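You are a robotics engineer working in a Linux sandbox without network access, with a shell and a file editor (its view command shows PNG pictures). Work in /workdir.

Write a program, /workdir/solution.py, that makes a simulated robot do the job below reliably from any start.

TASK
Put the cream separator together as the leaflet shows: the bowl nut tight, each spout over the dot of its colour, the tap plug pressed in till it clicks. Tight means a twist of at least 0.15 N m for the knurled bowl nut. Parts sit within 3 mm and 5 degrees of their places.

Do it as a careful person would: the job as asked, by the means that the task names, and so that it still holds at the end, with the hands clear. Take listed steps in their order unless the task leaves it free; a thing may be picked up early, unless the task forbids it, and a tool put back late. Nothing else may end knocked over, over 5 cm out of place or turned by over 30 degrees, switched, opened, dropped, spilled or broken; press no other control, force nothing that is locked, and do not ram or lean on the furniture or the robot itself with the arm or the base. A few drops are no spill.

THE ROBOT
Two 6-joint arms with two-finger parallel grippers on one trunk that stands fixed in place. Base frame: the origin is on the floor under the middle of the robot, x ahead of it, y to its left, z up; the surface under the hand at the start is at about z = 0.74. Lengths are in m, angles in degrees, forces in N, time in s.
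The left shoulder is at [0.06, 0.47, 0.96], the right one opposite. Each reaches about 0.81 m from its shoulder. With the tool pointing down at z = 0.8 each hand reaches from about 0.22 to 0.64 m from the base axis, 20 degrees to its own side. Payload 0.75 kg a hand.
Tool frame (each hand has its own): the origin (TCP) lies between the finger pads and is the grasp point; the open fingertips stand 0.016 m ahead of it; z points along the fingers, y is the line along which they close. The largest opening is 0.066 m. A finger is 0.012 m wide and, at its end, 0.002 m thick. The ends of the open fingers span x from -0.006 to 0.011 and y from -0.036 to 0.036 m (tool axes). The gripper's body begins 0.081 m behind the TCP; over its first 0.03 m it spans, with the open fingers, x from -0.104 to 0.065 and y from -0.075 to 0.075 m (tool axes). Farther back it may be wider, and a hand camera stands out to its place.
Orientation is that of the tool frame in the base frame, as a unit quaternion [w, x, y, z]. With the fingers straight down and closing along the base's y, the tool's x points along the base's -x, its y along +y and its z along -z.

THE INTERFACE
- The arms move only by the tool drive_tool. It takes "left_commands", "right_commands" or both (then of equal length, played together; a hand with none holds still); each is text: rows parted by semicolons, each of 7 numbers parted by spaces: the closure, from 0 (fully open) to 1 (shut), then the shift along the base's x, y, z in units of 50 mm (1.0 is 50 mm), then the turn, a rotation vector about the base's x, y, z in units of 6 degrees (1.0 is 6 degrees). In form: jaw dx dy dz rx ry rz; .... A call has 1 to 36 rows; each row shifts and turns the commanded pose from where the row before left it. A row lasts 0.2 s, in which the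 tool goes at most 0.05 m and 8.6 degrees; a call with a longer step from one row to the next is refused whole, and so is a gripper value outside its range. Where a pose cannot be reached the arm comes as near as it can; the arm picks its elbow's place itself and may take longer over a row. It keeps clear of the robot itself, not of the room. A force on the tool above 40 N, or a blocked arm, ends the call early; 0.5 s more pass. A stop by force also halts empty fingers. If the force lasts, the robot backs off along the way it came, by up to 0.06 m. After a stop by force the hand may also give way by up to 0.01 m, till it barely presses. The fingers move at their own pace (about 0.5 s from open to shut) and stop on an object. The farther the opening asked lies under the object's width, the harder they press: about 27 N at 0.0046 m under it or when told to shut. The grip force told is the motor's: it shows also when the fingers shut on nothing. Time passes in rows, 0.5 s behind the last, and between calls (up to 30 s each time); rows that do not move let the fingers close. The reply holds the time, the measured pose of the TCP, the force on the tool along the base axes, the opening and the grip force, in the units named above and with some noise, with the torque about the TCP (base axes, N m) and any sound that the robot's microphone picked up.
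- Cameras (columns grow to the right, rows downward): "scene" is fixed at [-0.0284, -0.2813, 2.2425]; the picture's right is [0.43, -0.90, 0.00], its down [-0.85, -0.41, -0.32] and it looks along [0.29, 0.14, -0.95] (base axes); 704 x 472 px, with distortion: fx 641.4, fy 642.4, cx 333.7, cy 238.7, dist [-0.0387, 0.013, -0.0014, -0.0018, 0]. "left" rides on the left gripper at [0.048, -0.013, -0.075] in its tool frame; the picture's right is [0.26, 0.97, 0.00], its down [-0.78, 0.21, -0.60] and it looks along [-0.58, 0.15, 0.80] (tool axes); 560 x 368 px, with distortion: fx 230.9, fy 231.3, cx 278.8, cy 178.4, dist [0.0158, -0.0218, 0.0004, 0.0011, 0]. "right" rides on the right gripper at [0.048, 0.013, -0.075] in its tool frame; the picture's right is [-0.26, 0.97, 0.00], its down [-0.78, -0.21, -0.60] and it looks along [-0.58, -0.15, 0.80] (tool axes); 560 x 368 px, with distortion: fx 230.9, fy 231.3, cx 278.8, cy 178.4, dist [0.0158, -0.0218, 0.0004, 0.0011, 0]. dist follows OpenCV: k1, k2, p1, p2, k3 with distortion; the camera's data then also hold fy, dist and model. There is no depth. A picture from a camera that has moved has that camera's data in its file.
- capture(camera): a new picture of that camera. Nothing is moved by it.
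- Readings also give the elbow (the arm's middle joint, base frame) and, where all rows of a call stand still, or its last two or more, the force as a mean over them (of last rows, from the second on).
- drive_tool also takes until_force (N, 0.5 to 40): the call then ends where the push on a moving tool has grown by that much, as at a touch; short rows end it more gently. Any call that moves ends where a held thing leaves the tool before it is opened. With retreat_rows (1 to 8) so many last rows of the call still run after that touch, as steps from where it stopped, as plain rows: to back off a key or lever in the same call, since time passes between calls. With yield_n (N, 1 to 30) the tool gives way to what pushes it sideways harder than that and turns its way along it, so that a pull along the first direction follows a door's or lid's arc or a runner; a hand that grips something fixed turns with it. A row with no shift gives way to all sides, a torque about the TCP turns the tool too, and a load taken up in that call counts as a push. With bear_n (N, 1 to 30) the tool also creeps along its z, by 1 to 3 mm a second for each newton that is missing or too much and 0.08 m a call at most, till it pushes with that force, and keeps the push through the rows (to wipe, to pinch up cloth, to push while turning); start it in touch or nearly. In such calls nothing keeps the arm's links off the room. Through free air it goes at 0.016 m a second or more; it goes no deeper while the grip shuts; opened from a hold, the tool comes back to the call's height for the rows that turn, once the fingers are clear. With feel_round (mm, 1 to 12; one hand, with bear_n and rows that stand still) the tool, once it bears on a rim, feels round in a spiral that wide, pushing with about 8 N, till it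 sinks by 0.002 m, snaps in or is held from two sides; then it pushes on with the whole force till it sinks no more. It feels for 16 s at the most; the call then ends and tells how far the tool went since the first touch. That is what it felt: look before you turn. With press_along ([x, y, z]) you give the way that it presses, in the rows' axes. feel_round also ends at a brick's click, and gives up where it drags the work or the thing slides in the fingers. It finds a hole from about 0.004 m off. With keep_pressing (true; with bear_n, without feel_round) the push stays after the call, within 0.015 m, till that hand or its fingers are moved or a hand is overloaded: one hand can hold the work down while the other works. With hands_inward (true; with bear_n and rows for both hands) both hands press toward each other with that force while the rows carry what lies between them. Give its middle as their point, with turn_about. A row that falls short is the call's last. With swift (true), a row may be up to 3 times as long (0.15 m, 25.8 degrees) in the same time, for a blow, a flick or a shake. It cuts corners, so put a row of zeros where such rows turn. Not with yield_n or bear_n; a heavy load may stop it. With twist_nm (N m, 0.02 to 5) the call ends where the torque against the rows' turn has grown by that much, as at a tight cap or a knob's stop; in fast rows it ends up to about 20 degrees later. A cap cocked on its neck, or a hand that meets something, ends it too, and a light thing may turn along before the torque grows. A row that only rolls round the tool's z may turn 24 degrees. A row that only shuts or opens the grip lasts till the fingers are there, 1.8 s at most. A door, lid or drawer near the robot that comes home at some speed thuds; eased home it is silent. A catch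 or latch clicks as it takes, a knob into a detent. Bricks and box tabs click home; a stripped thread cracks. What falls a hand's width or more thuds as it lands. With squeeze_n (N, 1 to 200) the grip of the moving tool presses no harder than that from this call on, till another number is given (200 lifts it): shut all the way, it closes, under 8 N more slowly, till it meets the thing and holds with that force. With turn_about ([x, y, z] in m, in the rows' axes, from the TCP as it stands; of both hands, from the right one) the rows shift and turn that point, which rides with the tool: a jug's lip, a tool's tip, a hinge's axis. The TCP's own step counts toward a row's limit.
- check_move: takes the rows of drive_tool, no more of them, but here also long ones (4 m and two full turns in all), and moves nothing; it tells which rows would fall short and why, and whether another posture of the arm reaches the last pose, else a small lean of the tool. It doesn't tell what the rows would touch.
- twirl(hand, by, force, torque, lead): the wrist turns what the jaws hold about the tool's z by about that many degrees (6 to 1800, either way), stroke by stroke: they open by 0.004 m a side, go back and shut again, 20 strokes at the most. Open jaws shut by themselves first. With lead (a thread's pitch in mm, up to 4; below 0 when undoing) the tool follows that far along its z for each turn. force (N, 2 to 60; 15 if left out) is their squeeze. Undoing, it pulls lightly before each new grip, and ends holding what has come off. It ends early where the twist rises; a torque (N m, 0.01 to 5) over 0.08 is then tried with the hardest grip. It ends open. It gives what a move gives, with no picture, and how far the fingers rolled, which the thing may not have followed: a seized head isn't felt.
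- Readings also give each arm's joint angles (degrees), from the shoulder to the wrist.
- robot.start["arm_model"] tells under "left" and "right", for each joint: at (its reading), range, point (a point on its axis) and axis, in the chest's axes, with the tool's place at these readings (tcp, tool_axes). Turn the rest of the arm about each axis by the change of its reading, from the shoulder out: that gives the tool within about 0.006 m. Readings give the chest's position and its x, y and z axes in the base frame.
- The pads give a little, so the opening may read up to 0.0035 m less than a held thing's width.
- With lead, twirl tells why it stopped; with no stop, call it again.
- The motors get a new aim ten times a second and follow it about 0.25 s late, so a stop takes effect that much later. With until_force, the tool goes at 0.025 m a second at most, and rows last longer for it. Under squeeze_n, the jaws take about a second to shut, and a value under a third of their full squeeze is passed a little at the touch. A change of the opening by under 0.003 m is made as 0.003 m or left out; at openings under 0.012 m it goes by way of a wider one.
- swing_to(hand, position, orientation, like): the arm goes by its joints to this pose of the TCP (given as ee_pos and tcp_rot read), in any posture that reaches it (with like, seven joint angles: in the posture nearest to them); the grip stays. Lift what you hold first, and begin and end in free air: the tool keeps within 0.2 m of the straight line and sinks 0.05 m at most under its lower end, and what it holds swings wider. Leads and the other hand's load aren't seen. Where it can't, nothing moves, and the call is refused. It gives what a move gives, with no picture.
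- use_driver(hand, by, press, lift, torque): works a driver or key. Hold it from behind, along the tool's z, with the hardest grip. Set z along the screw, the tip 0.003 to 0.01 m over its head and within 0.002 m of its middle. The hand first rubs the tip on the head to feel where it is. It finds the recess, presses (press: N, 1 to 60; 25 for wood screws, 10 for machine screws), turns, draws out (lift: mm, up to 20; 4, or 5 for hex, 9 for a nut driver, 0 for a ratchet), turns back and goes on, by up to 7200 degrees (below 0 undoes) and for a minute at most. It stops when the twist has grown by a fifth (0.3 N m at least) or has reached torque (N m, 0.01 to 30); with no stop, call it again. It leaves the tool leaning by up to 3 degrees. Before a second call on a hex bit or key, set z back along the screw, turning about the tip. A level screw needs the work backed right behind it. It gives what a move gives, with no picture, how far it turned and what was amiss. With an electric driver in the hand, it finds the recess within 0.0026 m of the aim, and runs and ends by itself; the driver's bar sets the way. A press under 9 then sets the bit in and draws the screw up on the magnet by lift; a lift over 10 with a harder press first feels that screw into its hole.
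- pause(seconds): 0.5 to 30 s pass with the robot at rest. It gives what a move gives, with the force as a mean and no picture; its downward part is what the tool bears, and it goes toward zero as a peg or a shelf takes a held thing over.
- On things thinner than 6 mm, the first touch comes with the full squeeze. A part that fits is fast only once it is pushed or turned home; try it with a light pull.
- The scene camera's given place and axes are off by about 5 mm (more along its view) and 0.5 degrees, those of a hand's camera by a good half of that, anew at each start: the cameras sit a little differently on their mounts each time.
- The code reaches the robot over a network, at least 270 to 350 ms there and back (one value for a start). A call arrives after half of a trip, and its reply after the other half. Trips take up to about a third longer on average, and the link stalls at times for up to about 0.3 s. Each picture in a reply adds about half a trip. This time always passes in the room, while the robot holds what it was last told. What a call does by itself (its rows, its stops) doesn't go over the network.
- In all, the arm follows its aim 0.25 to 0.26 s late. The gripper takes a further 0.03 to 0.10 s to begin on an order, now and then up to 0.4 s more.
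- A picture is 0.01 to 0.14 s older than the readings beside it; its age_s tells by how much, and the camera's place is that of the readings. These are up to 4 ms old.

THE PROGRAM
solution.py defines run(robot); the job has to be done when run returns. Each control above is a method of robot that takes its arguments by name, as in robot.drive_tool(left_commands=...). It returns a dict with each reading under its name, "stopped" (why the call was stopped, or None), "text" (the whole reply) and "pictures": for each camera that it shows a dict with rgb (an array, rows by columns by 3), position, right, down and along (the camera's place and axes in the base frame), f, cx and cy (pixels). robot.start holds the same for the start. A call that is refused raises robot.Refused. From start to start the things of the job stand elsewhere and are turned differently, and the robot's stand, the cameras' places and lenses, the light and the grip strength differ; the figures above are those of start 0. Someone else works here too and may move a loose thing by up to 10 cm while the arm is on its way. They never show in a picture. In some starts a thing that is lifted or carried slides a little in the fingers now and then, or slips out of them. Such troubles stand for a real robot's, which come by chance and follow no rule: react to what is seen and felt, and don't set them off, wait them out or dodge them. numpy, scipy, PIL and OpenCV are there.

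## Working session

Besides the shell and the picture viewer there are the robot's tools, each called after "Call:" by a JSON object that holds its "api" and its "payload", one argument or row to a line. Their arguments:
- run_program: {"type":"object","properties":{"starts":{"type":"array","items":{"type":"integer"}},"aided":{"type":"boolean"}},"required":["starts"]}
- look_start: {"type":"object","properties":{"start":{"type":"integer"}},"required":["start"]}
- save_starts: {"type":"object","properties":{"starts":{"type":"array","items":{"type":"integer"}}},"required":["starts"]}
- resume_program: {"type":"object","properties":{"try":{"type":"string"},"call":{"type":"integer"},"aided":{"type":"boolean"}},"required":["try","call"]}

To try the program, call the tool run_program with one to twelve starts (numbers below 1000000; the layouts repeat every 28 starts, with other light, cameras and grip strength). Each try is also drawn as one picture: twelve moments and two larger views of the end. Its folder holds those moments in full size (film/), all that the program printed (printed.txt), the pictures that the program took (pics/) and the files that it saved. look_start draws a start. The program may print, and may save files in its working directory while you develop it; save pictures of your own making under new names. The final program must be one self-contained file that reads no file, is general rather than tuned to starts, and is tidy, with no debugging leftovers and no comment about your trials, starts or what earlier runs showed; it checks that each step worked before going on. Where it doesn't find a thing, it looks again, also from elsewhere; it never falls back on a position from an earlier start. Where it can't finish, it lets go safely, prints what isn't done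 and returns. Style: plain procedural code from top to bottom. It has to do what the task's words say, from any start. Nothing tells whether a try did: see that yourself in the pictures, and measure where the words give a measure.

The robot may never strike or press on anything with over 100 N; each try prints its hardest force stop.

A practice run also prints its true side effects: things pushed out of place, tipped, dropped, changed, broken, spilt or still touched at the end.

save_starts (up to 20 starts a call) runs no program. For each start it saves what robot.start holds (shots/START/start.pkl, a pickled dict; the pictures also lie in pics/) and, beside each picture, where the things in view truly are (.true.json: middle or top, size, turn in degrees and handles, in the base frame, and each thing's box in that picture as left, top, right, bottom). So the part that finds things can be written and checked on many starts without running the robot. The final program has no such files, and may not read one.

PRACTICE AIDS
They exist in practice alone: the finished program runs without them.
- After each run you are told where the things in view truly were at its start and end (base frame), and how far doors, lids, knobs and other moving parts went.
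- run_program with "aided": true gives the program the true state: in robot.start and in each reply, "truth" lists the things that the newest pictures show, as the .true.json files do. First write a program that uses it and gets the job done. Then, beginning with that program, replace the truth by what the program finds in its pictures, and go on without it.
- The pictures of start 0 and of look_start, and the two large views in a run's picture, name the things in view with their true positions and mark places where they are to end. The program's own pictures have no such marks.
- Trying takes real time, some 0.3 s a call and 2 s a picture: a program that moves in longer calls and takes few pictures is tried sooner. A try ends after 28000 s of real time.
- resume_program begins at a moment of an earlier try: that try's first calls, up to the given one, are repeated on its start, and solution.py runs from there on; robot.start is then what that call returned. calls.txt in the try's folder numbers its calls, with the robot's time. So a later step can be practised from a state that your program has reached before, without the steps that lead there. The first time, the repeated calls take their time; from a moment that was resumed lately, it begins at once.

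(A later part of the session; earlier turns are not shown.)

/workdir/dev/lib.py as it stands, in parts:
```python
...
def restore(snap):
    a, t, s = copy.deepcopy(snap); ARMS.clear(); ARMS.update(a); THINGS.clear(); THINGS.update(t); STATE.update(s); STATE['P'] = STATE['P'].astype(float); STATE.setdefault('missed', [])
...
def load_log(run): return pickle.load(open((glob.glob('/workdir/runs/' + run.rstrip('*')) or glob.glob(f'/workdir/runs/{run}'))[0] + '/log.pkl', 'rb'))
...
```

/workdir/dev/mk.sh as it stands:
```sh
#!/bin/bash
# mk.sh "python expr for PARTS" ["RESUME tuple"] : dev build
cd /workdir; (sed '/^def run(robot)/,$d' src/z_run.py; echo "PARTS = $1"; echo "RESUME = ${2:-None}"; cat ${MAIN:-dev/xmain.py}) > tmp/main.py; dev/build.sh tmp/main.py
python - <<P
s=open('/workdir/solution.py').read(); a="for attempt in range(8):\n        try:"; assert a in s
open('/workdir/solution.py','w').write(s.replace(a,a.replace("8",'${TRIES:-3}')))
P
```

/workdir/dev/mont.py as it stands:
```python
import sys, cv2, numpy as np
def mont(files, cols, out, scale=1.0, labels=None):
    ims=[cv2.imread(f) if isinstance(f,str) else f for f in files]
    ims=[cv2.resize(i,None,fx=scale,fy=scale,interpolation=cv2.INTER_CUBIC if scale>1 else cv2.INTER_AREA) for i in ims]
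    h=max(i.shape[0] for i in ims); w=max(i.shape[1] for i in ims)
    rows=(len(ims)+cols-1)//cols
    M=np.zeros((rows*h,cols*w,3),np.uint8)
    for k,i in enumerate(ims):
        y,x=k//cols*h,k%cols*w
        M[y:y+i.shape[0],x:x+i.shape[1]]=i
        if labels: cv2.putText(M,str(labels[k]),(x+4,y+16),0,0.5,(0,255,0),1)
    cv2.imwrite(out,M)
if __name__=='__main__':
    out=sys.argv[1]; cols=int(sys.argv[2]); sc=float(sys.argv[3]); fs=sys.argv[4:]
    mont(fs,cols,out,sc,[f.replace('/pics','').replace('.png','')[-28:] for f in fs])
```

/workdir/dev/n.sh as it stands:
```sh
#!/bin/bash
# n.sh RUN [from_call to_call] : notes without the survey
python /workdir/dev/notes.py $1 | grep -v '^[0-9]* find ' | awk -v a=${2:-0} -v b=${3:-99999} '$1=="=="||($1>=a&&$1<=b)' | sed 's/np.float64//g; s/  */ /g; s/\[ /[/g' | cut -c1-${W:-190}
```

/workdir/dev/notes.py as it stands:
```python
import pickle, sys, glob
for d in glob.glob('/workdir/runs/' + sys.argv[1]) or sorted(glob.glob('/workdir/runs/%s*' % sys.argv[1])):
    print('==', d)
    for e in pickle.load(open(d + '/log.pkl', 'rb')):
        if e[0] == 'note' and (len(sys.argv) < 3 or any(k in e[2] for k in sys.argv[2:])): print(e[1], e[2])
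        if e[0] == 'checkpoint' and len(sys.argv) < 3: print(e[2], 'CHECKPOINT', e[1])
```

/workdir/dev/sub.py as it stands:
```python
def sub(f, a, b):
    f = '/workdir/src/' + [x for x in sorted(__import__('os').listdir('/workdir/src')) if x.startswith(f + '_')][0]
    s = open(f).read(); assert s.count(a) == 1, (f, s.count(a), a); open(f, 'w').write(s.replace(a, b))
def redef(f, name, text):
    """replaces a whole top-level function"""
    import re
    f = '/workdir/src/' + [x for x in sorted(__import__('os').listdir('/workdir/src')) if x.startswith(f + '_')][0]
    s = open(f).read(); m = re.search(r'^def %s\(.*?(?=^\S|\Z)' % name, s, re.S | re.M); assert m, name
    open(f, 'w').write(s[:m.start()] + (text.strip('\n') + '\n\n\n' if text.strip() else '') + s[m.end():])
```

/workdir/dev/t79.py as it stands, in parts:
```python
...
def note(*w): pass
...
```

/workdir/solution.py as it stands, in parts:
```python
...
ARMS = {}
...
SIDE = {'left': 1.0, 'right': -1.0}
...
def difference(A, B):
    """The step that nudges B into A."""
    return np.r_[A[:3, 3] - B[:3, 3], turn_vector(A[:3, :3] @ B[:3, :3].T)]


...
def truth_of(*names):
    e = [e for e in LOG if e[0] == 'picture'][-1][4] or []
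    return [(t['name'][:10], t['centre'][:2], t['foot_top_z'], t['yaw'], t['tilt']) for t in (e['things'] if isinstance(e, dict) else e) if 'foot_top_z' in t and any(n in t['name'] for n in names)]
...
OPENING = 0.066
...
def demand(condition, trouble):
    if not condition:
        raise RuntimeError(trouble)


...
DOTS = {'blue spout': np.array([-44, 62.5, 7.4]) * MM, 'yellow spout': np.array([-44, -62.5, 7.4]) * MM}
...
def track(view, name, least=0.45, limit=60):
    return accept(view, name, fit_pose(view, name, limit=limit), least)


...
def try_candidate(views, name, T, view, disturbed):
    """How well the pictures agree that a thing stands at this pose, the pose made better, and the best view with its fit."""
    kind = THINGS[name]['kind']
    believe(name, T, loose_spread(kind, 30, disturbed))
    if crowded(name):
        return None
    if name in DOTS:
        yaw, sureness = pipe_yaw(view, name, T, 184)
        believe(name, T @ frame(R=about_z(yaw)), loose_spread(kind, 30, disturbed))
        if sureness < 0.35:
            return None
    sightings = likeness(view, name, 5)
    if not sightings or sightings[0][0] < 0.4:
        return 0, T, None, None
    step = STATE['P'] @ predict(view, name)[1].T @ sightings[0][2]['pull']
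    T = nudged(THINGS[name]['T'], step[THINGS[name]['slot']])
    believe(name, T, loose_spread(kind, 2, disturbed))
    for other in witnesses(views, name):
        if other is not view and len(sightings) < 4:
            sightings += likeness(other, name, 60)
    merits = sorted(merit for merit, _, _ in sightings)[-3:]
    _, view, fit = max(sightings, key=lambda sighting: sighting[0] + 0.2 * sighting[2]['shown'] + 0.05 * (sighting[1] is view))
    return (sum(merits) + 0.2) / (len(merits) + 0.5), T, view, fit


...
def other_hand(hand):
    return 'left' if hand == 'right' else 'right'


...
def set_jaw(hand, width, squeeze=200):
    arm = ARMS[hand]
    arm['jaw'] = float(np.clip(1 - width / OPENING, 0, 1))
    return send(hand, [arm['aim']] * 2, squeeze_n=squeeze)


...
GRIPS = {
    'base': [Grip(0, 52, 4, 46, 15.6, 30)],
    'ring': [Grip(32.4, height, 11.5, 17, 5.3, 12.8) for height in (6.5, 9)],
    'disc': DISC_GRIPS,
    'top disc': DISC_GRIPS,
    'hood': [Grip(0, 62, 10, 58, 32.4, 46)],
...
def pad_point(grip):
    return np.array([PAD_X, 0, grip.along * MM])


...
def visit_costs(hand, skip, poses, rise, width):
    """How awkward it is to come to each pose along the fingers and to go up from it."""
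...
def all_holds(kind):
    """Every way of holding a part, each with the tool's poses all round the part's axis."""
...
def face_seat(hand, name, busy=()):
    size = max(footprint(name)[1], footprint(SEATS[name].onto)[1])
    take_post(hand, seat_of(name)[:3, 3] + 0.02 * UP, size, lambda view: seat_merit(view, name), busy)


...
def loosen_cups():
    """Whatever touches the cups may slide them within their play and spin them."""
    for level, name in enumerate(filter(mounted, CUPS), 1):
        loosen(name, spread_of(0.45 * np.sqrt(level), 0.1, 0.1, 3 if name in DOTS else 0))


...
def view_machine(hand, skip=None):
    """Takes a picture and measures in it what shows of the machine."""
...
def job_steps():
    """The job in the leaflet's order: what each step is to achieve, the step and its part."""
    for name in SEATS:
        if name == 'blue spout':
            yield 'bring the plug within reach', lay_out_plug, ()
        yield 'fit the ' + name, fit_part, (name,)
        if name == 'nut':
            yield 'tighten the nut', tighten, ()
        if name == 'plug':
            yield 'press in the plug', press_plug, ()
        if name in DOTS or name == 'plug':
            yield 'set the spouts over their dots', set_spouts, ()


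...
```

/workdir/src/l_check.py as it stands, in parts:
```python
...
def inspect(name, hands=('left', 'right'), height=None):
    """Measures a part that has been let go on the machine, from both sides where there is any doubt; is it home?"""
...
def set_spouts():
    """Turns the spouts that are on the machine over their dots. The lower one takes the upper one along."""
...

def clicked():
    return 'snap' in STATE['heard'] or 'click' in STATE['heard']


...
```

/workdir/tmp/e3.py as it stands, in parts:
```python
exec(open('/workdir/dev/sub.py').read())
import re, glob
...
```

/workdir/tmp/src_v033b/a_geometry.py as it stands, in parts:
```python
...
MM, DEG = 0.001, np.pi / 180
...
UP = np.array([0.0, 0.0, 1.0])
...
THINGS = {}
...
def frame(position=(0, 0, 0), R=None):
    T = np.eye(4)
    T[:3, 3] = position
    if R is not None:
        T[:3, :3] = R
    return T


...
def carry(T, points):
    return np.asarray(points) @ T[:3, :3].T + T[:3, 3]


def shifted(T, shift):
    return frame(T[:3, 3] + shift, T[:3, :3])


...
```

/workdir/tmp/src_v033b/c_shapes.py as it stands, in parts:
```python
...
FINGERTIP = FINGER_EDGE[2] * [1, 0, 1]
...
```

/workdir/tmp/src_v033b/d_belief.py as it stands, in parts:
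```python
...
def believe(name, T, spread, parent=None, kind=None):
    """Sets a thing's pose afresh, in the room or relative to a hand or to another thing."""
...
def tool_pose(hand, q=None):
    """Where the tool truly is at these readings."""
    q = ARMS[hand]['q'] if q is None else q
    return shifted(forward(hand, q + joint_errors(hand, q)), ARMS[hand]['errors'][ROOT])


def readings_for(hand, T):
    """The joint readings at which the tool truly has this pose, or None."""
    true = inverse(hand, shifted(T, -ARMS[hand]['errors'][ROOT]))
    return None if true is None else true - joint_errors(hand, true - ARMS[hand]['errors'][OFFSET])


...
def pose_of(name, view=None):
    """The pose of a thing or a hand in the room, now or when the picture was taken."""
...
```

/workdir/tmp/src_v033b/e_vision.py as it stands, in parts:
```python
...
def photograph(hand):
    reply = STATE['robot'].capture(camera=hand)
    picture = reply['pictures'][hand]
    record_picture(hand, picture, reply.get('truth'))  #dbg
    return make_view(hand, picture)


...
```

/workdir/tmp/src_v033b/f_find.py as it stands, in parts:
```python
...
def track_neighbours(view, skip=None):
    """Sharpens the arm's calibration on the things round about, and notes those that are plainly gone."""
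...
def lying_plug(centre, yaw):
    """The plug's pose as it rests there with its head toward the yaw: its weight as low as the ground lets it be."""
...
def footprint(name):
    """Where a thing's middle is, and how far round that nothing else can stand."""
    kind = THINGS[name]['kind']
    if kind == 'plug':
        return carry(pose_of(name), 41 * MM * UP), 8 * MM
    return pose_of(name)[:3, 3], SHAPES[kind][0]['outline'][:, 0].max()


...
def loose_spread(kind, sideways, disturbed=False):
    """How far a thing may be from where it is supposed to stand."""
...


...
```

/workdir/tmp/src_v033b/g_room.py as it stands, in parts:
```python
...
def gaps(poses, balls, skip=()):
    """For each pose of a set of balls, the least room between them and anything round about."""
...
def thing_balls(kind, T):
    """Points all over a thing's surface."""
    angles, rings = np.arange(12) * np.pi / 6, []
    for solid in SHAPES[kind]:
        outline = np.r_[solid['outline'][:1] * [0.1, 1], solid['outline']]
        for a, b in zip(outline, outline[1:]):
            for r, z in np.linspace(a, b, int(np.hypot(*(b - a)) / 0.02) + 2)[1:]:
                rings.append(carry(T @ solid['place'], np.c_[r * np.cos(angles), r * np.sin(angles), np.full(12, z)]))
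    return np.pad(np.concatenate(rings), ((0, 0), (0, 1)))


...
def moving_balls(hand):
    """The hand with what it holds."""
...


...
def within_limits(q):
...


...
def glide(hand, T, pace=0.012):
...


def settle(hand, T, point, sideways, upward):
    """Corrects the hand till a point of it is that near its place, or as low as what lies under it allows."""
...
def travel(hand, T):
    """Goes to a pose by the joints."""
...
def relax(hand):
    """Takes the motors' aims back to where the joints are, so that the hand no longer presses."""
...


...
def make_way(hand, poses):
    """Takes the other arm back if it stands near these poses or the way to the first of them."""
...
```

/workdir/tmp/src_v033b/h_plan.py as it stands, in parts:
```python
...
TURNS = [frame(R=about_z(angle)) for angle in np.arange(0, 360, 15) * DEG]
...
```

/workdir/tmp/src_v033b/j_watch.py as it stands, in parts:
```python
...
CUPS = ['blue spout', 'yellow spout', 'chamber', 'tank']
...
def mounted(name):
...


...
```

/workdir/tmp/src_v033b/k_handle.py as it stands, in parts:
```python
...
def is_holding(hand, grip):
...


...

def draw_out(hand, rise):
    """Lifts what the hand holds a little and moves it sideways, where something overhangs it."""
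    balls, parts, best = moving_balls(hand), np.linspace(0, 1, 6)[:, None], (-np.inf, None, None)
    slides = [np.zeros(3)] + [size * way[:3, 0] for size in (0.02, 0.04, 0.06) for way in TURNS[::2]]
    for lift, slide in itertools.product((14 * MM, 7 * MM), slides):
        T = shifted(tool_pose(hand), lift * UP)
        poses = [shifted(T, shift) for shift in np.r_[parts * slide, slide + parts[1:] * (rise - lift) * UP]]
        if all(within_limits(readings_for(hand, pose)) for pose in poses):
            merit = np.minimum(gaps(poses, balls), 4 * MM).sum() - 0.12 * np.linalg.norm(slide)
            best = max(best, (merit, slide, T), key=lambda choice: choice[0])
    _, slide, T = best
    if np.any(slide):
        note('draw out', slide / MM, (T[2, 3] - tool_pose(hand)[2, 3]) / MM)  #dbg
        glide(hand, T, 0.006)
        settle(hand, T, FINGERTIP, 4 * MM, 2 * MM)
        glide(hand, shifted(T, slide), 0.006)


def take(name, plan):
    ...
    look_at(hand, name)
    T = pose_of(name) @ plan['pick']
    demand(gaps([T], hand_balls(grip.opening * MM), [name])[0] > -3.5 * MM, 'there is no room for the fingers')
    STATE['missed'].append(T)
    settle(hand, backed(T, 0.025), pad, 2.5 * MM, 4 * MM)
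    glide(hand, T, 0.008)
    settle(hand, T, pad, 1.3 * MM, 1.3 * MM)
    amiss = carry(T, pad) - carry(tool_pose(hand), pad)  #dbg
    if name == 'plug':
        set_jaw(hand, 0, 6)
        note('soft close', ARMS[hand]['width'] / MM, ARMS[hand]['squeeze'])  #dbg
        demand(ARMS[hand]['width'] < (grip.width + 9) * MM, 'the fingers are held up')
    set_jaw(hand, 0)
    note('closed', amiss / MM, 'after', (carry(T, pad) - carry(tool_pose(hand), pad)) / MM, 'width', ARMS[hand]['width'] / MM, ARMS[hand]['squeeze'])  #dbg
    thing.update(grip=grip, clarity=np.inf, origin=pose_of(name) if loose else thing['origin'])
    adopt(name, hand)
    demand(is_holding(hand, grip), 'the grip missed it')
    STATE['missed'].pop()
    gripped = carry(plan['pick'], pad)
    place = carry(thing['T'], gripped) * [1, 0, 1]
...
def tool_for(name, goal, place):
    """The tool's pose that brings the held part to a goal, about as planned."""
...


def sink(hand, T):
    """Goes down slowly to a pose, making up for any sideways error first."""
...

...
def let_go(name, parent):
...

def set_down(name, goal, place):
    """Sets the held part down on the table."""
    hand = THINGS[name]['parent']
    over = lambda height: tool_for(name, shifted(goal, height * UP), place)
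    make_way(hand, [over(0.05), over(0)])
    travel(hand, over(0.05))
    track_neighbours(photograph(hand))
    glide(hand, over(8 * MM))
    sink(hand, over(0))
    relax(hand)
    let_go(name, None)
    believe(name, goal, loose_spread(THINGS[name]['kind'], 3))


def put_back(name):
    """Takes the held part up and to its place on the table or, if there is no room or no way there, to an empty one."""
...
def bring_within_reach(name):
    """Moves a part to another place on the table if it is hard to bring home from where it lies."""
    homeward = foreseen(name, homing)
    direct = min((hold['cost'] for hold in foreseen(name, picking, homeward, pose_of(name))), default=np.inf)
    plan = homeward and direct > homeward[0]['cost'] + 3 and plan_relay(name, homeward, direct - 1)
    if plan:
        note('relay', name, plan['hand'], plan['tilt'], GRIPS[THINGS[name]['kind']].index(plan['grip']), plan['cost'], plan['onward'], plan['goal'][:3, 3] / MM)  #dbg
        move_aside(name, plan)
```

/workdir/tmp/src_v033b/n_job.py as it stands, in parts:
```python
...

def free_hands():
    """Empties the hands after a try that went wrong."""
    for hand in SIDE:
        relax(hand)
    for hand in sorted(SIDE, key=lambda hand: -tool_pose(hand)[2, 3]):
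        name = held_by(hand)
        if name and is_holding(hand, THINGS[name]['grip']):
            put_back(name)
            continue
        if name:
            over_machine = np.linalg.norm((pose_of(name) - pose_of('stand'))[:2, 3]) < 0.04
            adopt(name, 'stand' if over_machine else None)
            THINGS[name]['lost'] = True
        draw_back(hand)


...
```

```bash
cd /workdir; grep -h "plug score\|relay plug\|draw out\|plan plug\|TROUBLE.*plug" runs/03[0-3]_start*/printed.txt | head -n 3; for d in runs/031_start* runs/032_start* runs/033_start*; do echo "$(basename $d) L$(( ${d##*start} % 28 )): $(W=200 dev/n.sh $(basename $d) 0 9999 | grep "plug score\|relay plug\|draw out\|plan plug\|TROUBLE.*plug" | cut -d' ' -f2- | cut -c1-75 | tr '\n' '|' | cut -c1-330)"; done
```

```text
031_start28 L0: plug score 0.82 [300. -87.5 749.7] [-0.3 -1. 0.1]|relay plug right -80 2 2.02 ((1.2051702092269618), 'r', 50) [610.4 -204.6 7|plan plug right 50 1.21|TROUBLE fit_part ('plug',) stopped in row 8 (right hand): the held thing le|plug score 0.96 [640. -255. 749.7] [-0. -1. 0.1]|plan plug right 50 2.14|TROUBLE fit_part ('plug',) it d
031_start32 L4: plug score 0.90 [647.5 -7.5 749.7] [-0.5 0.9 0.1]|TROUBLE fit_part ('plug',) no hand can bring it home |TROUBLE fit_part ('plug',) no hand can bring it home |TROUBLE fit_part ('plug',) no hand can bring it home |TROUBLE fit_part ('plug',) no hand can bring it home |TROUBLE fit_part ('plug',) no hand can bring it home |TROUBLE fi
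031_start33 L5: plug score 0.88 [520. -97.5 756.7] [-0.9 -0.4 0.1]|relay plug left -100 2 4.53 ((3.7319065472355266), 'r', 50) [570.9 60. 746.|TROUBLE lay_out_plug () the grip missed it |plug score 0.69 [507.5 -57.5 753.5] [0.3 1. -0. ]|relay plug right 100 2 3.82 ((0.9387168242825404), 'r', 50) [490.4 -495.4 7|TROUBLE lay_out_plug () there is 
031_start35 L7: plug score 0.89 [572.5 10. 749.7] [1. 0. 0.1]|relay plug left -120 1 9.17 ((1.1683049248217758), 'l', 50) [429.6 184.6 74|TROUBLE lay_out_plug () there is no room for the fingers |relay plug left -100 3 6.89 ((1.1681948650751874), 'l', 50) [429.6 184.6 74|plan plug left 50 1.17|
031_start39 L11: plug score 0.91 [320. -102.5 753.5] [-0.8 -0.6 -0. ]|relay plug right -80 2 2.10 ((1.0235269970116478), 'r', 50) [429.6 -204.6 7|draw out [-10. 17.3 0. ] 14.00|plan plug right 50 1.02|
031_start40 L12: plug score 0.92 [485. -40. 753.6] [-0.5 -0.8 0.2]|relay plug left -120 0 3.90 ((1.75480128420413), 'l', 60) [449.6 124.6 746.|plan plug left 60 1.71|
031_start41 L13: plug score 0.86 [652.5 -75. 749.7] [0.5 0.9 0.1]|relay plug right -120 3 5.60 ((0.9564140760421718), 'r', 50) [309.6 -324.6 |plan plug right 50 0.96|
031_start45 L17: plug score 0.89 [335. -247.5 749.7] [1. 0.3 0.1]|relay plug right -100 2 3.09 ((0.9530393417580407), 'r', 50) [510.4 -495.4 |TROUBLE lay_out_plug () the grip missed it |plug score 0.93 [345. -257.5 749.7] [1. -0.1 0.1]|plan plug right 40 2.09|draw out [-10. -17.3 0. ] 14.00|
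031_start52 L24: plug score 0.89 [285. -217.5 753.6] [0.9 0.3 0.2]|relay plug right -90 0 4.88 ((0.934979051487751), 'r', 50) [409.6 -264.6 74|draw out [10. -17.3 0. ] 14.00|plan plug right 50 0.75|
031_start53 L25: plug score 0.66 [462.5 -207.5 753.6] [0.3 0.9 0.2]|relay plug right -110 1 2.53 ((0.9646459036204253), 'r', 50) [409.6 -284.6 |TROUBLE lay_out_plug () there is no room for the fingers |plan plug right 50 0.77|TROUBLE fit_part ('plug',) stopped in row 10 (right hand): the force on the|relay plug right -120 1 3.41 ((0.968911774713
031_start54 L26: plug score 0.60 [430. 0. 781.] [0. 0. 1.]|plug score 0.60 [430. 0. 781.] [0. 0. 1.]|plug score 0.60 [430. 0. 781.] [0. 0. 1.]|plug score 0.60 [430. 0. 781.] [0. 0. 1.]|plug score 0.60 [430. 0. 781.] [0. 0. 1.]|plug score 0.60 [430. 0. 781.] [0. 0. 1.]|plug score 0.60 [430. 0. 781.] [0. 0. 1.]|plug score 0.60 [430. 0. 781.] [0. 0
031_start55 L27: plug score 0.89 [275. -100. 749.7] [0.9 -0.4 0.1]|relay plug right -100 2 1.74 ((0.869039390735276), 'r', 50) [249.6 -204.6 7|TROUBLE lay_out_plug () stopped in row 6 (right hand): the held thing left |plug score 0.94 [272.5 -100. 749.7] [0.9 -0.4 0.1]|relay plug right -100 2 1.69 ((0.868913588896713), 'r', 50) [249.6 -204.6 7|T
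032_start56 L0: plug score 0.80 [300. -87.5 749.7] [-0.3 -1. 0.1]|relay plug right -82 4 3.00 ((1.1916285615055526), 'r', 50) [610.4 -204.6 7|plan plug right 50 1.19|
032_start60 L4: plug score 0.84 [645. -7.5 749.7] [-0.5 0.9 0.1]|relay plug left -40 3 5.20 ((1.8661094783083043), 'l', 60) [469.6 124.6 746|plan plug left 60 1.70|
032_start61 L5: plug score 0.87 [520. -97.5 756.7] [-0.9 -0.4 0.1]|relay plug left -82 4 5.94 ((3.754745134080575), 'r', 50) [570.9 60. 746.3]|draw out [20. 0. 0.] 14.00|relay plug right 50 3 4.04 ((0.8843563864992164), 'r', 50) [249.6 -344.6 74|plan plug right 50 0.88|
032_start63 L7: plug score 0.88 [572.5 12.5 749.7] [1. 0.1 0.1]|relay plug left -120 0 5.58 ((1.1738653156569923), 'l', 50) [429.6 184.6 74|plan plug left 50 1.17|
032_start64 L8: plug score 0.85 [335. -212.5 749.7] [0.5 0.9 0.1]|
032_start66 L10: plug score 0.71 [325. -137.5 752.8] [0.4 0.9 0.2]|relay plug right 90 1 2.85 ((0.981453923944926), 'r', 50) [409.6 -284.6 746|draw out [-10. 17.3 0. ] 14.00|plan plug right 50 1.20|
032_start68 L12: 
032_start69 L13: plug score 0.70 [430. 0. 781.] [0. 0. 1.]|plug score 0.72 [430. 0. 781.] [0. 0. 1.]|plug score 0.70 [650. -75. 749.7] [0.4 0.9 0.1]|relay plug right 130 2 5.66 ((0.9778715730057217), 'r', 50) [470.4 -415.4 7|draw out [-0. -20. 0.] 14.00|plan plug right 50 0.98|
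032_start73 L17: plug score 0.90 [335. -247.5 749.7] [1. 0.3 0.1]|relay plug right -82 4 4.82 ((1.1913156590725773), 'r', 50) [670.4 -324.6 7|TROUBLE lay_out_plug () there is no room for the fingers |relay plug right -88 4 3.52 ((0.9116123630792421), 'r', 50) [249.6 -504.6 7|TROUBLE lay_out_plug () the grip missed it |plug score 0.93 [342.5 -252
032_start80 L24: plug score 0.88 [282.5 -217.5 753.6] [0.9 0.3 0.2]|relay plug right -90 0 4.58 ((0.9343891108026331), 'r', 50) [409.6 -264.6 7|draw out [10. -17.3 0. ] 14.00|plan plug right 50 0.94|
032_start81 L25: plug score 0.70 [430. 0. 781.] [0. 0. 1.]|plug score 0.72 [430. 0. 781.] [0. 0. 1.]|plug score 0.69 [430. 0. 781.] [0. 0. 1.]|plug score 0.68 [462.5 -207.5 753.6] [0.1 1. 0.2]|relay plug right -110 1 2.54 ((0.962795064639335), 'r', 50) [409.6 -284.6 7|draw out [-60. 0. 0.] 7.00|plan plug right 50 0.96|
032_start82 L26: plug score 0.73 [607.5 -117.5 753.5] [-0.1 -1. -0. ]|relay plug right -76 4 5.03 ((0.9800840240255841), 'r', 50) [249.6 -284.6 7|draw out [20. 0. 0.] 14.00|plan plug right 50 0.98|
033_start100 L16: plug score 0.83 [562.5 -132.5 753.5] [-0.7 -0.7 -0. ]|plan plug right 60 3.15|draw out [34.6 -20. 0. ] 7.00|TROUBLE fit_part ('plug',) stopped in row 5 (right hand): the force on the |relay plug right -80 0 2.85 ((1.0354712715808594), 'r', 50) [249.6 -104.6 7|draw out [-30. -52. 0.] 7.00|plan plug right 50 1.04|
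033_start102 L18: plug score 0.82 [285. 145. 749.7] [0. 1. 0.1]|relay plug left -90 0 1.57 ((1.0065027338457035), 'l', 50) [590.4 324.6 746|plan plug left 50 1.01|
033_start103 L19: plug score 0.86 [440. -312.5 749.7] [0.4 0.9 0.1]|plan plug right 60 1.27|
033_start104 L20: plug score 0.88 [525. 87.5 753.6] [0.7 -0.7 0.2]|relay plug left -110 1 2.90 ((1.4375274602446968), 'l', 60) [550.4 355.4 74|plan plug left 60 1.44|
033_start85 L1: plug score 0.94 [250. -190. 749.7] [-0.9 -0.4 0.1]|
033_start86 L2: plug score 0.90 [527.5 -252.5 749.7] [-1. 0.3 0.1]|plan plug right 50 1.15|
033_start87 L3: plug score 0.89 [352.5 -37.5 756.7] [-0.9 0.5 0.1]|relay plug right 80 0 1.72 ((0.9237943001423441), 'r', 50) [349.6 -324.6 74|draw out [10. 17.3 0. ] 14.00|plan plug right 50 1.03|
033_start90 L6: plug score 0.92 [287.5 -62.5 749.7] [0.7 0.7 0.1]|relay plug right -88 4 2.90 ((0.9569891709505916), 'r', 50) [349.6 -284.6 7|plan plug right 50 0.80|
033_start93 L9: plug score 0.75 [282.5 7.5 749.7] [-0. -1. 0.1]|relay plug right -90 1 2.28 ((1.0077981370095883), 'r', 50) [389.6 -264.6 7|plan plug right 50 1.33|
033_start95 L11: plug score 0.88 [320. -102.5 753.5] [-0.8 -0.6 -0. ]|relay plug right 82 4 2.76 ((0.9256871817497878), 'r', 50) [430.4 -435.4 74|draw out [-10. 17.3 0. ] 14.00|plan plug right 50 0.98|
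033_start98 L14: plug score 0.89 [472.5 -172.5 749.7] [0.4 0.9 0.1]|relay plug right 90 0 1.96 ((1.059035008283582), 'r', 50) [369.6 -224.6 746|plan plug right 50 0.84|
033_start99 L15: plug score 0.87 [270. -120. 751.9] [0.3 -1. 0.2]|relay plug right 40 0 3.98 ((0.8645139698035724), 'r', 50) [249.6 -264.6 74|draw out [-0. -40. 0.] 14.00|TROUBLE fit_part ('plug',) stopped in row 8 (right hand): the held thing le|plug score 0.72 [268.7 -161.7 814.4] [0.4 -0.8 0.3]|plug score 0.77 [305. -165. 753.5] [0.3 -1. -0. 
```

```bash
cd /workdir; python3 - <<'E'
exec(open('/workdir/dev/sub.py').read())
redef('k','draw_out','''
def best_slide(hand, level, rise):
    """How far to lift the hand above a level and to slide it from there, so that it has the freest way up."""
    balls, parts, best = moving_balls(hand), np.linspace(0, 1, 6)[:, None], (-np.inf, None, None)
    slides = [np.zeros(3)] + [size * way[:3, 0] for size in (0.02, 0.04, 0.06) for way in TURNS[::2]]
    for lift, slide in itertools.product((14 * MM, 7 * MM), slides):
        T = shifted(tool_pose(hand), (level + lift - tool_pose(hand)[2, 3]) * UP)
        poses = [shifted(T, shift) for shift in np.r_[parts * slide, slide + parts[1:] * (rise - lift) * UP]]
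        if all(within_limits(readings_for(hand, pose)) for pose in poses):
            merit = np.minimum(gaps(poses, balls), np.repeat([4 * MM, 7 * MM], [6, 5])).sum() - 0.15 * np.linalg.norm(slide)
            best = max(best, (merit, slide, T), key=lambda choice: choice[0])
    return best[1:]


def draw_out(hand, rise):
    """Lifts the plug a little and moves it sideways, till nothing overhangs it or the hand."""
    level = tool_pose(hand)[2, 3]
    for _ in range(3):
        slide, T = best_slide(hand, level, rise)
        if not np.any(slide):
            break
        note('draw out', slide / MM, (T[2, 3] - level) / MM)  #dbg
        glide(hand, T, 0.006)
        settle(hand, T, FINGERTIP, 4 * MM, 2 * MM)
        glide(hand, shifted(T, slide), 0.006)
        settle(hand, shifted(T, slide), FINGERTIP, 3 * MM, 3 * MM)
        THINGS['plug']['origin'] = lying_plug(footprint('plug')[0], np.arctan2(*pose_of('plug')[1::-1, 2]))
''')
sub('g',"int(np.hypot(*(b - a)) / 0.02) + 2)[1:]:","int(np.hypot(*(b - a)) / pitch) + 2)[1:]:")
sub('g',"""        outline = np.r_[solid['outline'][:1] * [0.1, 1], solid['outline']]
""","""        outline = np.r_[solid['outline'][:1] * [0.1, 1], solid['outline']]
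        pitch = 0.008 if kind == 'plug' else 0.02
""")
redef('k','set_down','''
def lay_down(name, goal, T):
    """Lowers the hand to a pose and leaves its part there, at a goal on the table."""
    hand = THINGS[name]['parent']
    sink(hand, T)
    relax(hand)
    let_go(name, None)
    believe(name, goal, loose_spread(THINGS[name]['kind'], 3))


def set_down(name, goal, place):
    """Carries the held part to a goal on the table."""
    hand = THINGS[name]['parent']
    over = lambda height: tool_for(name, shifted(goal, height * UP), place)
    make_way(hand, [over(0.05), over(0)])
    travel(hand, over(0.05))
    track_neighbours(photograph(hand))
    glide(hand, over(8 * MM))
    lay_down(name, goal, over(0))
''')
sub('n',"""        if name and is_holding(hand, THINGS[name]['grip']):
            put_back(name)
            continue
""","""        if name and is_holding(hand, THINGS[name]['grip']):
            give_back(name)
            continue
""")
sub('n',"""def free_hands():""","""def give_back(name):
    \"\"\"A part that has hardly been lifted may be caught under something, so it is left right where it is.\"\"\"
    thing = THINGS[name]
    drop = min((thing['origin'] - pose_of(name))[2, 3], 0) * UP
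    if drop[2] < -0.035:
        return put_back(name)
    lay_down(name, shifted(pose_of(name), drop), shifted(tool_pose(thing['parent']), drop))


def free_hands():""")
sub('k',"""    plan = homeward and direct > homeward[0]['cost'] + 3""","""    if name == 'plug':
        way_up = [shifted(pose_of(name), height * UP) for height in (0.02, 0.035, 0.05)]
        direct += 3 * (gaps(way_up, thing_balls(name, frame()), [name]).min() < 5 * MM)
    plan = homeward and direct > homeward[0]['cost'] + 3""")
E
cat > dev/t80.py <<'E'
# cups' offsets through a run
exec(open('/workdir/dev/lib.py').read())
for d in sys.argv[1:]:
    L=load_log(d); print(d); snap=None; last=None
    for e in L:
        if e[0]=='picture': snap=e[3]
        if e[0]=='note' and snap and (e[2].startswith(('DONE','turn spout','press with','TROUBLE','plan '))):
            restore(snap)
            row=' '.join('%s(%4.1f %4.1f)'%(n[:2],*(THINGS[n]['T'][:2,3]/MM)) for n in CUPS if mounted(n))
            if row: print('  ',e[1],e[2][:42].ljust(42),row)
E
OMP_NUM_THREADS=1 python3 dev/t80.py 033_start93 033_start98; grep -n "origin" src/*.py | cut -c1-170
```

```text
033_start93
   513 DONE fit_part blue spout                   bl(-0.2 -0.1)
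   514 DONE set_spouts                            bl( 0.2 -0.6)
   514 plan yellow spout right 15 1.13            bl( 0.2 -0.6)
   548 DONE fit_part yellow spout                 bl( 0.1 -0.2) ye(-0.0  0.1)
   550 DONE set_spouts                            bl(-0.3  0.1) ye(-0.4 -0.3)
   550 plan chamber right 30 0.63                 bl(-0.3  0.1) ye(-0.4 -0.3)
   569 DONE fit_part chamber                      bl(-0.3  0.3) ye(-0.8 -0.4) ch(-0.1 -0.1)
   569 plan float left 30 1.57                    bl(-0.3  0.3) ye(-0.8 -0.4) ch(-0.1 -0.1)
   593 DONE fit_part float                        bl(-0.5  0.2) ye(-0.4 -0.1) ch(-0.5 -0.7)
   593 plan tank right 25 0.53                    bl(-0.5  0.2) ye(-0.4 -0.1) ch(-0.5 -0.7)
   615 DONE fit_part tank                         bl(-0.2 -0.0) ye(-0.1 -0.3) ch( 0.1 -1.0) ta(-0.1 -0.6)
   615 plan plug right 50 1.33                    bl(-0.2 -0.0) ye(-0.1 -0.3) ch( 0.1 -1.0) ta(-0.1 -0.6)
   639 DONE fit_part plug                         bl(-0.2 -0.1) ye(-0.0 -0.7) ch( 0.6 -1.4) ta( 0.6 -2.6)
   639 press with right 0.96 30.00                bl(-0.2 -0.1) ye(-0.0 -0.7) ch( 0.6 -1.4) ta( 0.6 -2.6)
   648 DONE press_plug                            bl(-0.2 -0.1) ye( 0.1 -0.7) ch( 0.6 -1.5) ta( 0.4 -1.0)
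   652 DONE set_spouts                            bl( 0.1  0.2) ye(-0.2 -0.9) ch( 0.5 -1.7) ta( 1.0 -2.1)
033_start98
   494 DONE fit_part blue spout                   bl(-0.1  0.0)
   495 DONE set_spouts                            bl( 0.6 -0.1)
   495 plan yellow spout right 25 1.02            bl( 0.6 -0.1)
   520 DONE fit_part yellow spout                 bl( 0.6 -0.1) ye( 0.3  0.2)
   523 DONE set_spouts                            bl( 0.5 -0.1) ye( 1.5 -0.1)
   523 plan chamber right 35 0.69                 bl( 0.5 -0.1) ye( 1.5 -0.1)
   565 DONE fit_part chamber                      bl( 0.7 -0.5) ye( 0.9 -0.9) ch( 0.5 -0.4)
   565 plan float left 25 1.05                    bl( 0.7 -0.5) ye( 0.9 -0.9) ch( 0.5 -0.4)
   624 TROUBLE fit_part ('float',) it does not go bl( 0.5 -0.4) ye( 0.6 -0.3) ch( 0.7  0.7)
   638 plan float left 25 1.00                    bl( 0.5 -0.4) ye( 0.6 -0.3) ch( 0.2  0.3)
   658 DONE fit_part float                        bl(-0.1 -0.0) ye(-0.1  0.5) ch( 0.2  0.8)
   658 plan tank right 30 0.69                    bl(-0.1 -0.0) ye(-0.1  0.5) ch( 0.2  0.8)
   683 DONE fit_part tank                         bl(-0.2 -0.0) ye(-0.3  0.8) ch(-0.0  0.7) ta(-0.5  0.5)
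   683 plan plug right 50 0.84                    bl(-0.2 -0.0) ye(-0.3  0.8) ch(-0.0  0.7) ta(-0.5  0.5)
   708 DONE fit_part plug                         bl(-0.3 -0.1) ye( 0.1  0.5) ch(-0.1  0.7) ta( 0.7  0.3)
   708 press with left 1.39 40.00                 bl(-0.3 -0.1) ye( 0.1  0.5) ch(-0.1  0.7) ta( 0.7  0.3)
   718 DONE press_plug                            bl(-0.3 -0.0) ye( 0.0  0.5) ch(-0.2  0.7) ta(-0.5  0.5)
   722 turn spout blue spout left -24.04 1.24 -3. bl(-0.3  0.4) ye( 0.1  1.2) ch(-0.5  1.7) ta(-0.4  2.1)
   737 DONE set_spouts                            bl(-0.6  0.4) ye(-1.1  1.3) ch(-1.5  1.0) ta(-2.1  2.0)
src/a_geometry.py:65:    """T shifted by step[:3] and turned about its own origin by step[3:]."""
src/d_belief.py:70:    """Twists about the room's origin for shifts along the axes R and turns about them through a centre."""
src/k_handle.py:101:        THINGS['plug']['origin'] = lying_plug(footprint('plug')[0], np.arctan2(*pose_of('plug')[1::-1, 2]))
src/k_handle.py:129:    thing.update(grip=grip, clarity=np.inf, origin=pose_of(name) if loose else thing['origin'])
src/k_handle.py:254:    goals = [thing['origin']] + resting_places(name) + [thing['origin']]
src/k_handle.py:303:    goals = [THINGS[name]['origin']] if THINGS[name]['kind'] in RACK_LEVEL and 'origin' in THINGS[name] else []
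src/k_handle.py:323:    THINGS[name]['origin'] = plan['goal']
src/n_job.py:41:    goal = THINGS[name]['origin']
src/n_job.py:83:    drop = min((thing['origin'] - pose_of(name))[2, 3], 0) * UP
```

```bash
cd /workdir; python3 - <<'E'
exec(open('/workdir/dev/sub.py').read())
sub('n',"""    drop = min((thing['origin'] - pose_of(name))[2, 3], 0) * UP
""","""    drop = min(carry(thing['origin'] - pose_of(name), thing['grip'].height * MM * UP)[2], 0) * UP
""")
E
grep -n "def carry" -A3 src/a_geometry.py; ls runs/033_start93 runs/033_start93/film | head -n 40; tail -n 5 runs/033_start93/printed.txt; for s in 86 87 90 93 95 98 99 100 102 103 104; do OMP_NUM_THREADS=1 python3 dev/t80.py 033_start$s | tail -n 1; done
```

```text
56:def carry(T, points):
57-    return np.asarray(points) @ T[:3, :3].T + T[:3, 3]
58-
59-
runs/033_start93:
calls.txt
film
film.png
log.pkl
pics
printed.txt
solution.py

runs/033_start93/film:
00_0s.png
01_38s.png
02_110s.png
03_172s.png
04_253s.png
05_359s.png
06_498s.png
07_693s.png
08_951s.png
09_1119s.png
10_1322s.png
11_1497s.png
fit_part ring it does not sit right
   611 DONE set_spouts                            bl(-0.3  0.3) ye(-0.4  1.3) ch( 0.5  2.0) ta( 0.1  1.7)
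   623 DONE set_spouts                            bl( 0.0 -0.4) ye(-0.6  0.5) ch(-0.0 -0.8) ta(-0.7 -0.7)
   624 DONE set_spouts                            bl(-1.0  0.7) ye(-1.0  0.3) ch(-0.8 -1.2) ta(-1.5 -0.6)
   652 DONE set_spouts                            bl( 0.1  0.2) ye(-0.2 -0.9) ch( 0.5 -1.7) ta( 1.0 -2.1)
   665 DONE set_spouts                            bl(-0.3 -0.1) ye(-1.7  0.9) ch(-1.1 -0.3) ta(-0.7 -0.8)
   737 DONE set_spouts                            bl(-0.6  0.4) ye(-1.1  1.3) ch(-1.5  1.0) ta(-2.1  2.0)
   706 DONE set_spouts                            bl( 0.2  0.7) ye(-0.6  2.0) ch( 0.1  0.9) ta(-0.6  0.4)
   677 DONE set_spouts                            bl(-0.3  0.4) ye( 0.5  1.6) ch( 0.4  1.8) ta(-0.4  2.2)
   731 DONE set_spouts                            bl( 0.3  0.7) ye( 1.1  0.2) ch( 1.6 -0.2) ta( 2.0 -1.7)
   673 DONE set_spouts                            bl( 0.2  0.4) ye(-0.2  2.0) ch(-0.7  1.6) ta(-2.1  2.1)
   610 DONE set_spouts                            bl(-0.2 -0.2) ye( 0.4  0.4) ch( 0.9  0.6) ta( 1.8  1.1)
```

```bash
cd /workdir; cat dev/dbg.py; cat dev/build.sh; tail -n 12 runs/033_start98/calls.txt | cut -c1-150;  tail -n 8 runs/033_start93/calls.txt | cut -c1-150; grep -n "" runs/033_start100/calls.txt | sed -n '578,590p' | cut -c1-120; W=120 dev/n.sh 033_start100 0 9999 | grep "CHECKPOINT"
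```

```text
import pickle, time, copy
np.set_printoptions(precision=4, suppress=True, linewidth=200)
LOG = []
CALLS = [0]
def record(*entry): LOG.append(entry)
def snapshot(): return copy.deepcopy((ARMS, THINGS, {k: (v.astype(np.float32) if k == 'P' else v) for k, v in STATE.items() if k not in ('robot', 'reply', 'views')}))
def record_picture(hand, picture, truth=None): LOG.append(('picture', hand, picture, snapshot(), truth, CALLS[0]))
def _grip():
    import copyreg, types
    copyreg.pickle(Grip, lambda g: (types.SimpleNamespace, (), dict(g._asdict())))
def save_log():
    import copyreg, types
    copyreg.pickle(Grip, lambda g: (types.SimpleNamespace, (), dict(g._asdict())))
    try: pickle.dump(LOG, open('log.pkl', 'wb'))
    except Exception as e: print('log not saved', e)
def note(*words):
    text = ' '.join(('%.2f' % w if isinstance(w, float) else str(np.round(w, 1)) if isinstance(w, np.ndarray) else str(w)) for w in words)
    LOG.append(('note', CALLS[0], text, time.time(), STATE.get('reply', {}).get('time')))
def checkpoint(label): LOG.append(('checkpoint', label, CALLS[0], copy.deepcopy((ARMS, THINGS, {k: v for k, v in STATE.items() if k not in ('robot', 'reply', 'views')}))))
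class Counted:
    def __init__(self, robot): self.robot = robot
    def __getattr__(self, name):
        f = getattr(self.robot, name)
        if name in ('start', 'Refused'): return f
        def call(**k):
            CALLS[0] += 1
            return f(**k)
        return call
def load_checkpoint(robot, run, label):
    import glob
    e = [e for e in pickle.load(open(glob.glob('/workdir/runs/%s*' % run)[0] + '/log.pkl', 'rb')) if e[0] == 'checkpoint' and e[1] == label][-1]
    a, t, s = e[3]; ARMS.update(a); THINGS.update(t); STATE.update(s); STATE['robot'] = robot; CALLS[0] = e[2]
def truth_of(*names):
    e = [e for e in LOG if e[0] == 'picture'][-1][4] or []
    return [(t['name'][:10], t['centre'][:2], t['foot_top_z'], t['yaw'], t['tilt']) for t in (e['things'] if isinstance(e, dict) else e) if 'foot_top_z' in t and any(n in t['name'] for n in names)]
def brief(t):
    t = (t['things'] if isinstance(t, dict) else t) or []
    return {x['name']: (x['centre'][0], x['centre'][1], x['foot_top_z'][0], x['yaw'], x['tilt']) for x in t if 'foot_top_z' in x and (x['foot_top_z'][0] > 0.8 or 'plug' in x['name'])}
def last_quality():
    e = next((e for e in reversed(LOG) if e[0] == 'fit'), None)
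    return round(float(e[2]['quality']), 2) if e and e[3] else None
#!/bin/bash
# dev build: modules + debugging helpers + the given main
cd /workdir; (cat src/a_geometry.py dev/dbg.py; for f in src/[b-y]_*.py; do cat $f; done; cat ${1:-src/z_run.py}) > solution.py; python -m py_compile solution.py
730 1654.3 s drive_tool
731 1657.1 s drive_tool
732 1666.0 s drive_tool
733 1667.9 s drive_tool
734 1668.2 s capture
735 1676.0 s drive_tool
736 1676.4 s capture
737 1677.2 s capture
738 1679.0 s drive_tool
739 1680.3 s drive_tool
740 1685.3 s drive_tool
741 1690.8 s drive_tool
649 1481.4 s drive_tool
650 1481.7 s capture
651 1485.5 s drive_tool
652 1485.9 s capture
653 1487.4 s drive_tool
654 1488.6 s drive_tool
655 1492.5 s drive_tool
656 1496.9 s drive_tool
578:578 1337.5 s capture
579:579 1339.1 s drive_tool
580:580 1339.5 s capture
581:581 1340.2 s capture
582:582 1342.6 s drive_tool
583:583 1343.0 s capture
584:584 1344.9 s drive_tool
585:585 1347.4 s drive_tool
586:586 1348.1 s capture
587:587 1358.4 s drive_tool
588:588 1360.1 s drive_tool
589:589 1360.5 s capture
590:590 1363.1 s drive_tool
26 CHECKPOINT survey 
48 CHECKPOINT fit_part base
75 CHECKPOINT fit_part ring
259 CHECKPOINT fit_part top disc
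283 CHECKPOINT fit_part hood
302 CHECKPOINT fit_part nut
448 CHECKPOINT tighten 
448 CHECKPOINT lay_out_plug 
473 CHECKPOINT fit_part blue spout
474 CHECKPOINT set_spouts 
502 CHECKPOINT fit_part yellow spout
507 CHECKPOINT set_spouts 
528 CHECKPOINT fit_part chamber
552 CHECKPOINT fit_part float
586 CHECKPOINT fit_part tank
659 CHECKPOINT fit_part plug
673 CHECKPOINT press_plug 
677 CHECKPOINT set_spouts 
```

```bash
cd /workdir; python3 - <<'E'
exec(open('/workdir/dev/sub.py').read())
sub('l',"""def clicked():""",'''def stack_offset():
    """How far the tank stands beside the spindle, seen from both sides. The play of the four cups adds up to that."""
    loosen_cups()
    for hand in SIDE:
        face_seat(hand, 'tank')
        view_machine(hand)
        note('offset', hand[0], THINGS['tank']['T'][:2, 3] / MM)  #dbg
    return pose_of('stand')[:3, :2] @ THINGS['tank']['T'][:2, 3]


def shift_tank(shift):
    """Slides the tank by pinching its rim where that ought to be."""
    grip, best = GRIPS['tank'][0], (np.inf,)
    for hold in all_holds('tank'):
        picks = [T for T in hold['poses'] if abs((pose_of('tank') @ T)[:3, 1] @ shift) > 0.94 * np.linalg.norm(shift)]
        costs = hold['cost'] + visit_costs(hold['hand'], ['tank'], pose_of('tank') @ picks, 0.045, grip.release * MM)
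        best = min(best, (costs.min(), hold['hand'], picks[costs.argmin()]), key=lambda choice: choice[0])
    demand(best[0] < np.inf, 'no hand reaches the tank')
    _, hand, pick = best
    over = lambda height: shifted(pose_of('tank') @ pick, shift + height * UP)
    note('shift tank', hand, best[0], shift / MM)  #dbg
    ARMS[hand]['jaw'] = 1 - grip.release * MM / OPENING
    make_way(hand, [over(0.045), over(0)])
    travel(hand, over(0.045))
    demand(track(photograph(hand), 'tank'), 'the tank does not show')
    glide(hand, over(0), 0.008)
    track(photograph(hand), 'tank')
    settle(hand, over(0), pad_point(grip), 0.7 * MM, 2.5 * MM)
    note('pinch', difference(over(0), tool_pose(hand))[:3] / MM, truth_of('tank'))  #dbg
    set_jaw(hand, 0)
    set_jaw(hand, grip.release * MM)
    glide(hand, shifted(tool_pose(hand), 0.045 * UP), 0.01)
    demand(inspect('tank', (other_hand(hand), hand)), 'a cup has jumped out of its seat')


def true_up():
    """Leaves the spouts over their dots and the tank over the spindle."""
    set_spouts()
    for limit in (1.6 * MM, 2 * MM, 2.4 * MM):
        offset = stack_offset()
        note('OFFSET', offset / MM, truth_of('tank', 'spout'))  #dbg
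        if np.linalg.norm(offset) < limit:
            return
        shift_tank(-0.85 * offset)
        set_spouts()


def clicked():''')
sub('z',"""        if name in DOTS or name == 'plug':
            yield 'set the spouts over their dots', set_spouts, ()
""","""        if name in DOTS:
            yield 'set the spouts over their dots', set_spouts, ()
    yield 'centre the cups and check the spouts', true_up, ()
""")
E
sed -i 's/if np.linalg.norm(offset) < limit:/if np.linalg.norm(offset) < limit * FORCE:/' src/l_check.py
TRIES=8 dev/mk.sh "['blue spout','yellow spout','chamber','float','tank','plug']"; echo "FORCE = 0.7" >> solution.py
sed -i 's/if np.linalg.norm(offset) < limit \* FORCE:/if np.linalg.norm(offset) < limit:/' src/l_check.py; grep -n FORCE solution.py src/*
```

```text
solution.py:2295:        if np.linalg.norm(offset) < limit * FORCE:
solution.py:2644:FORCE = 0.7
```

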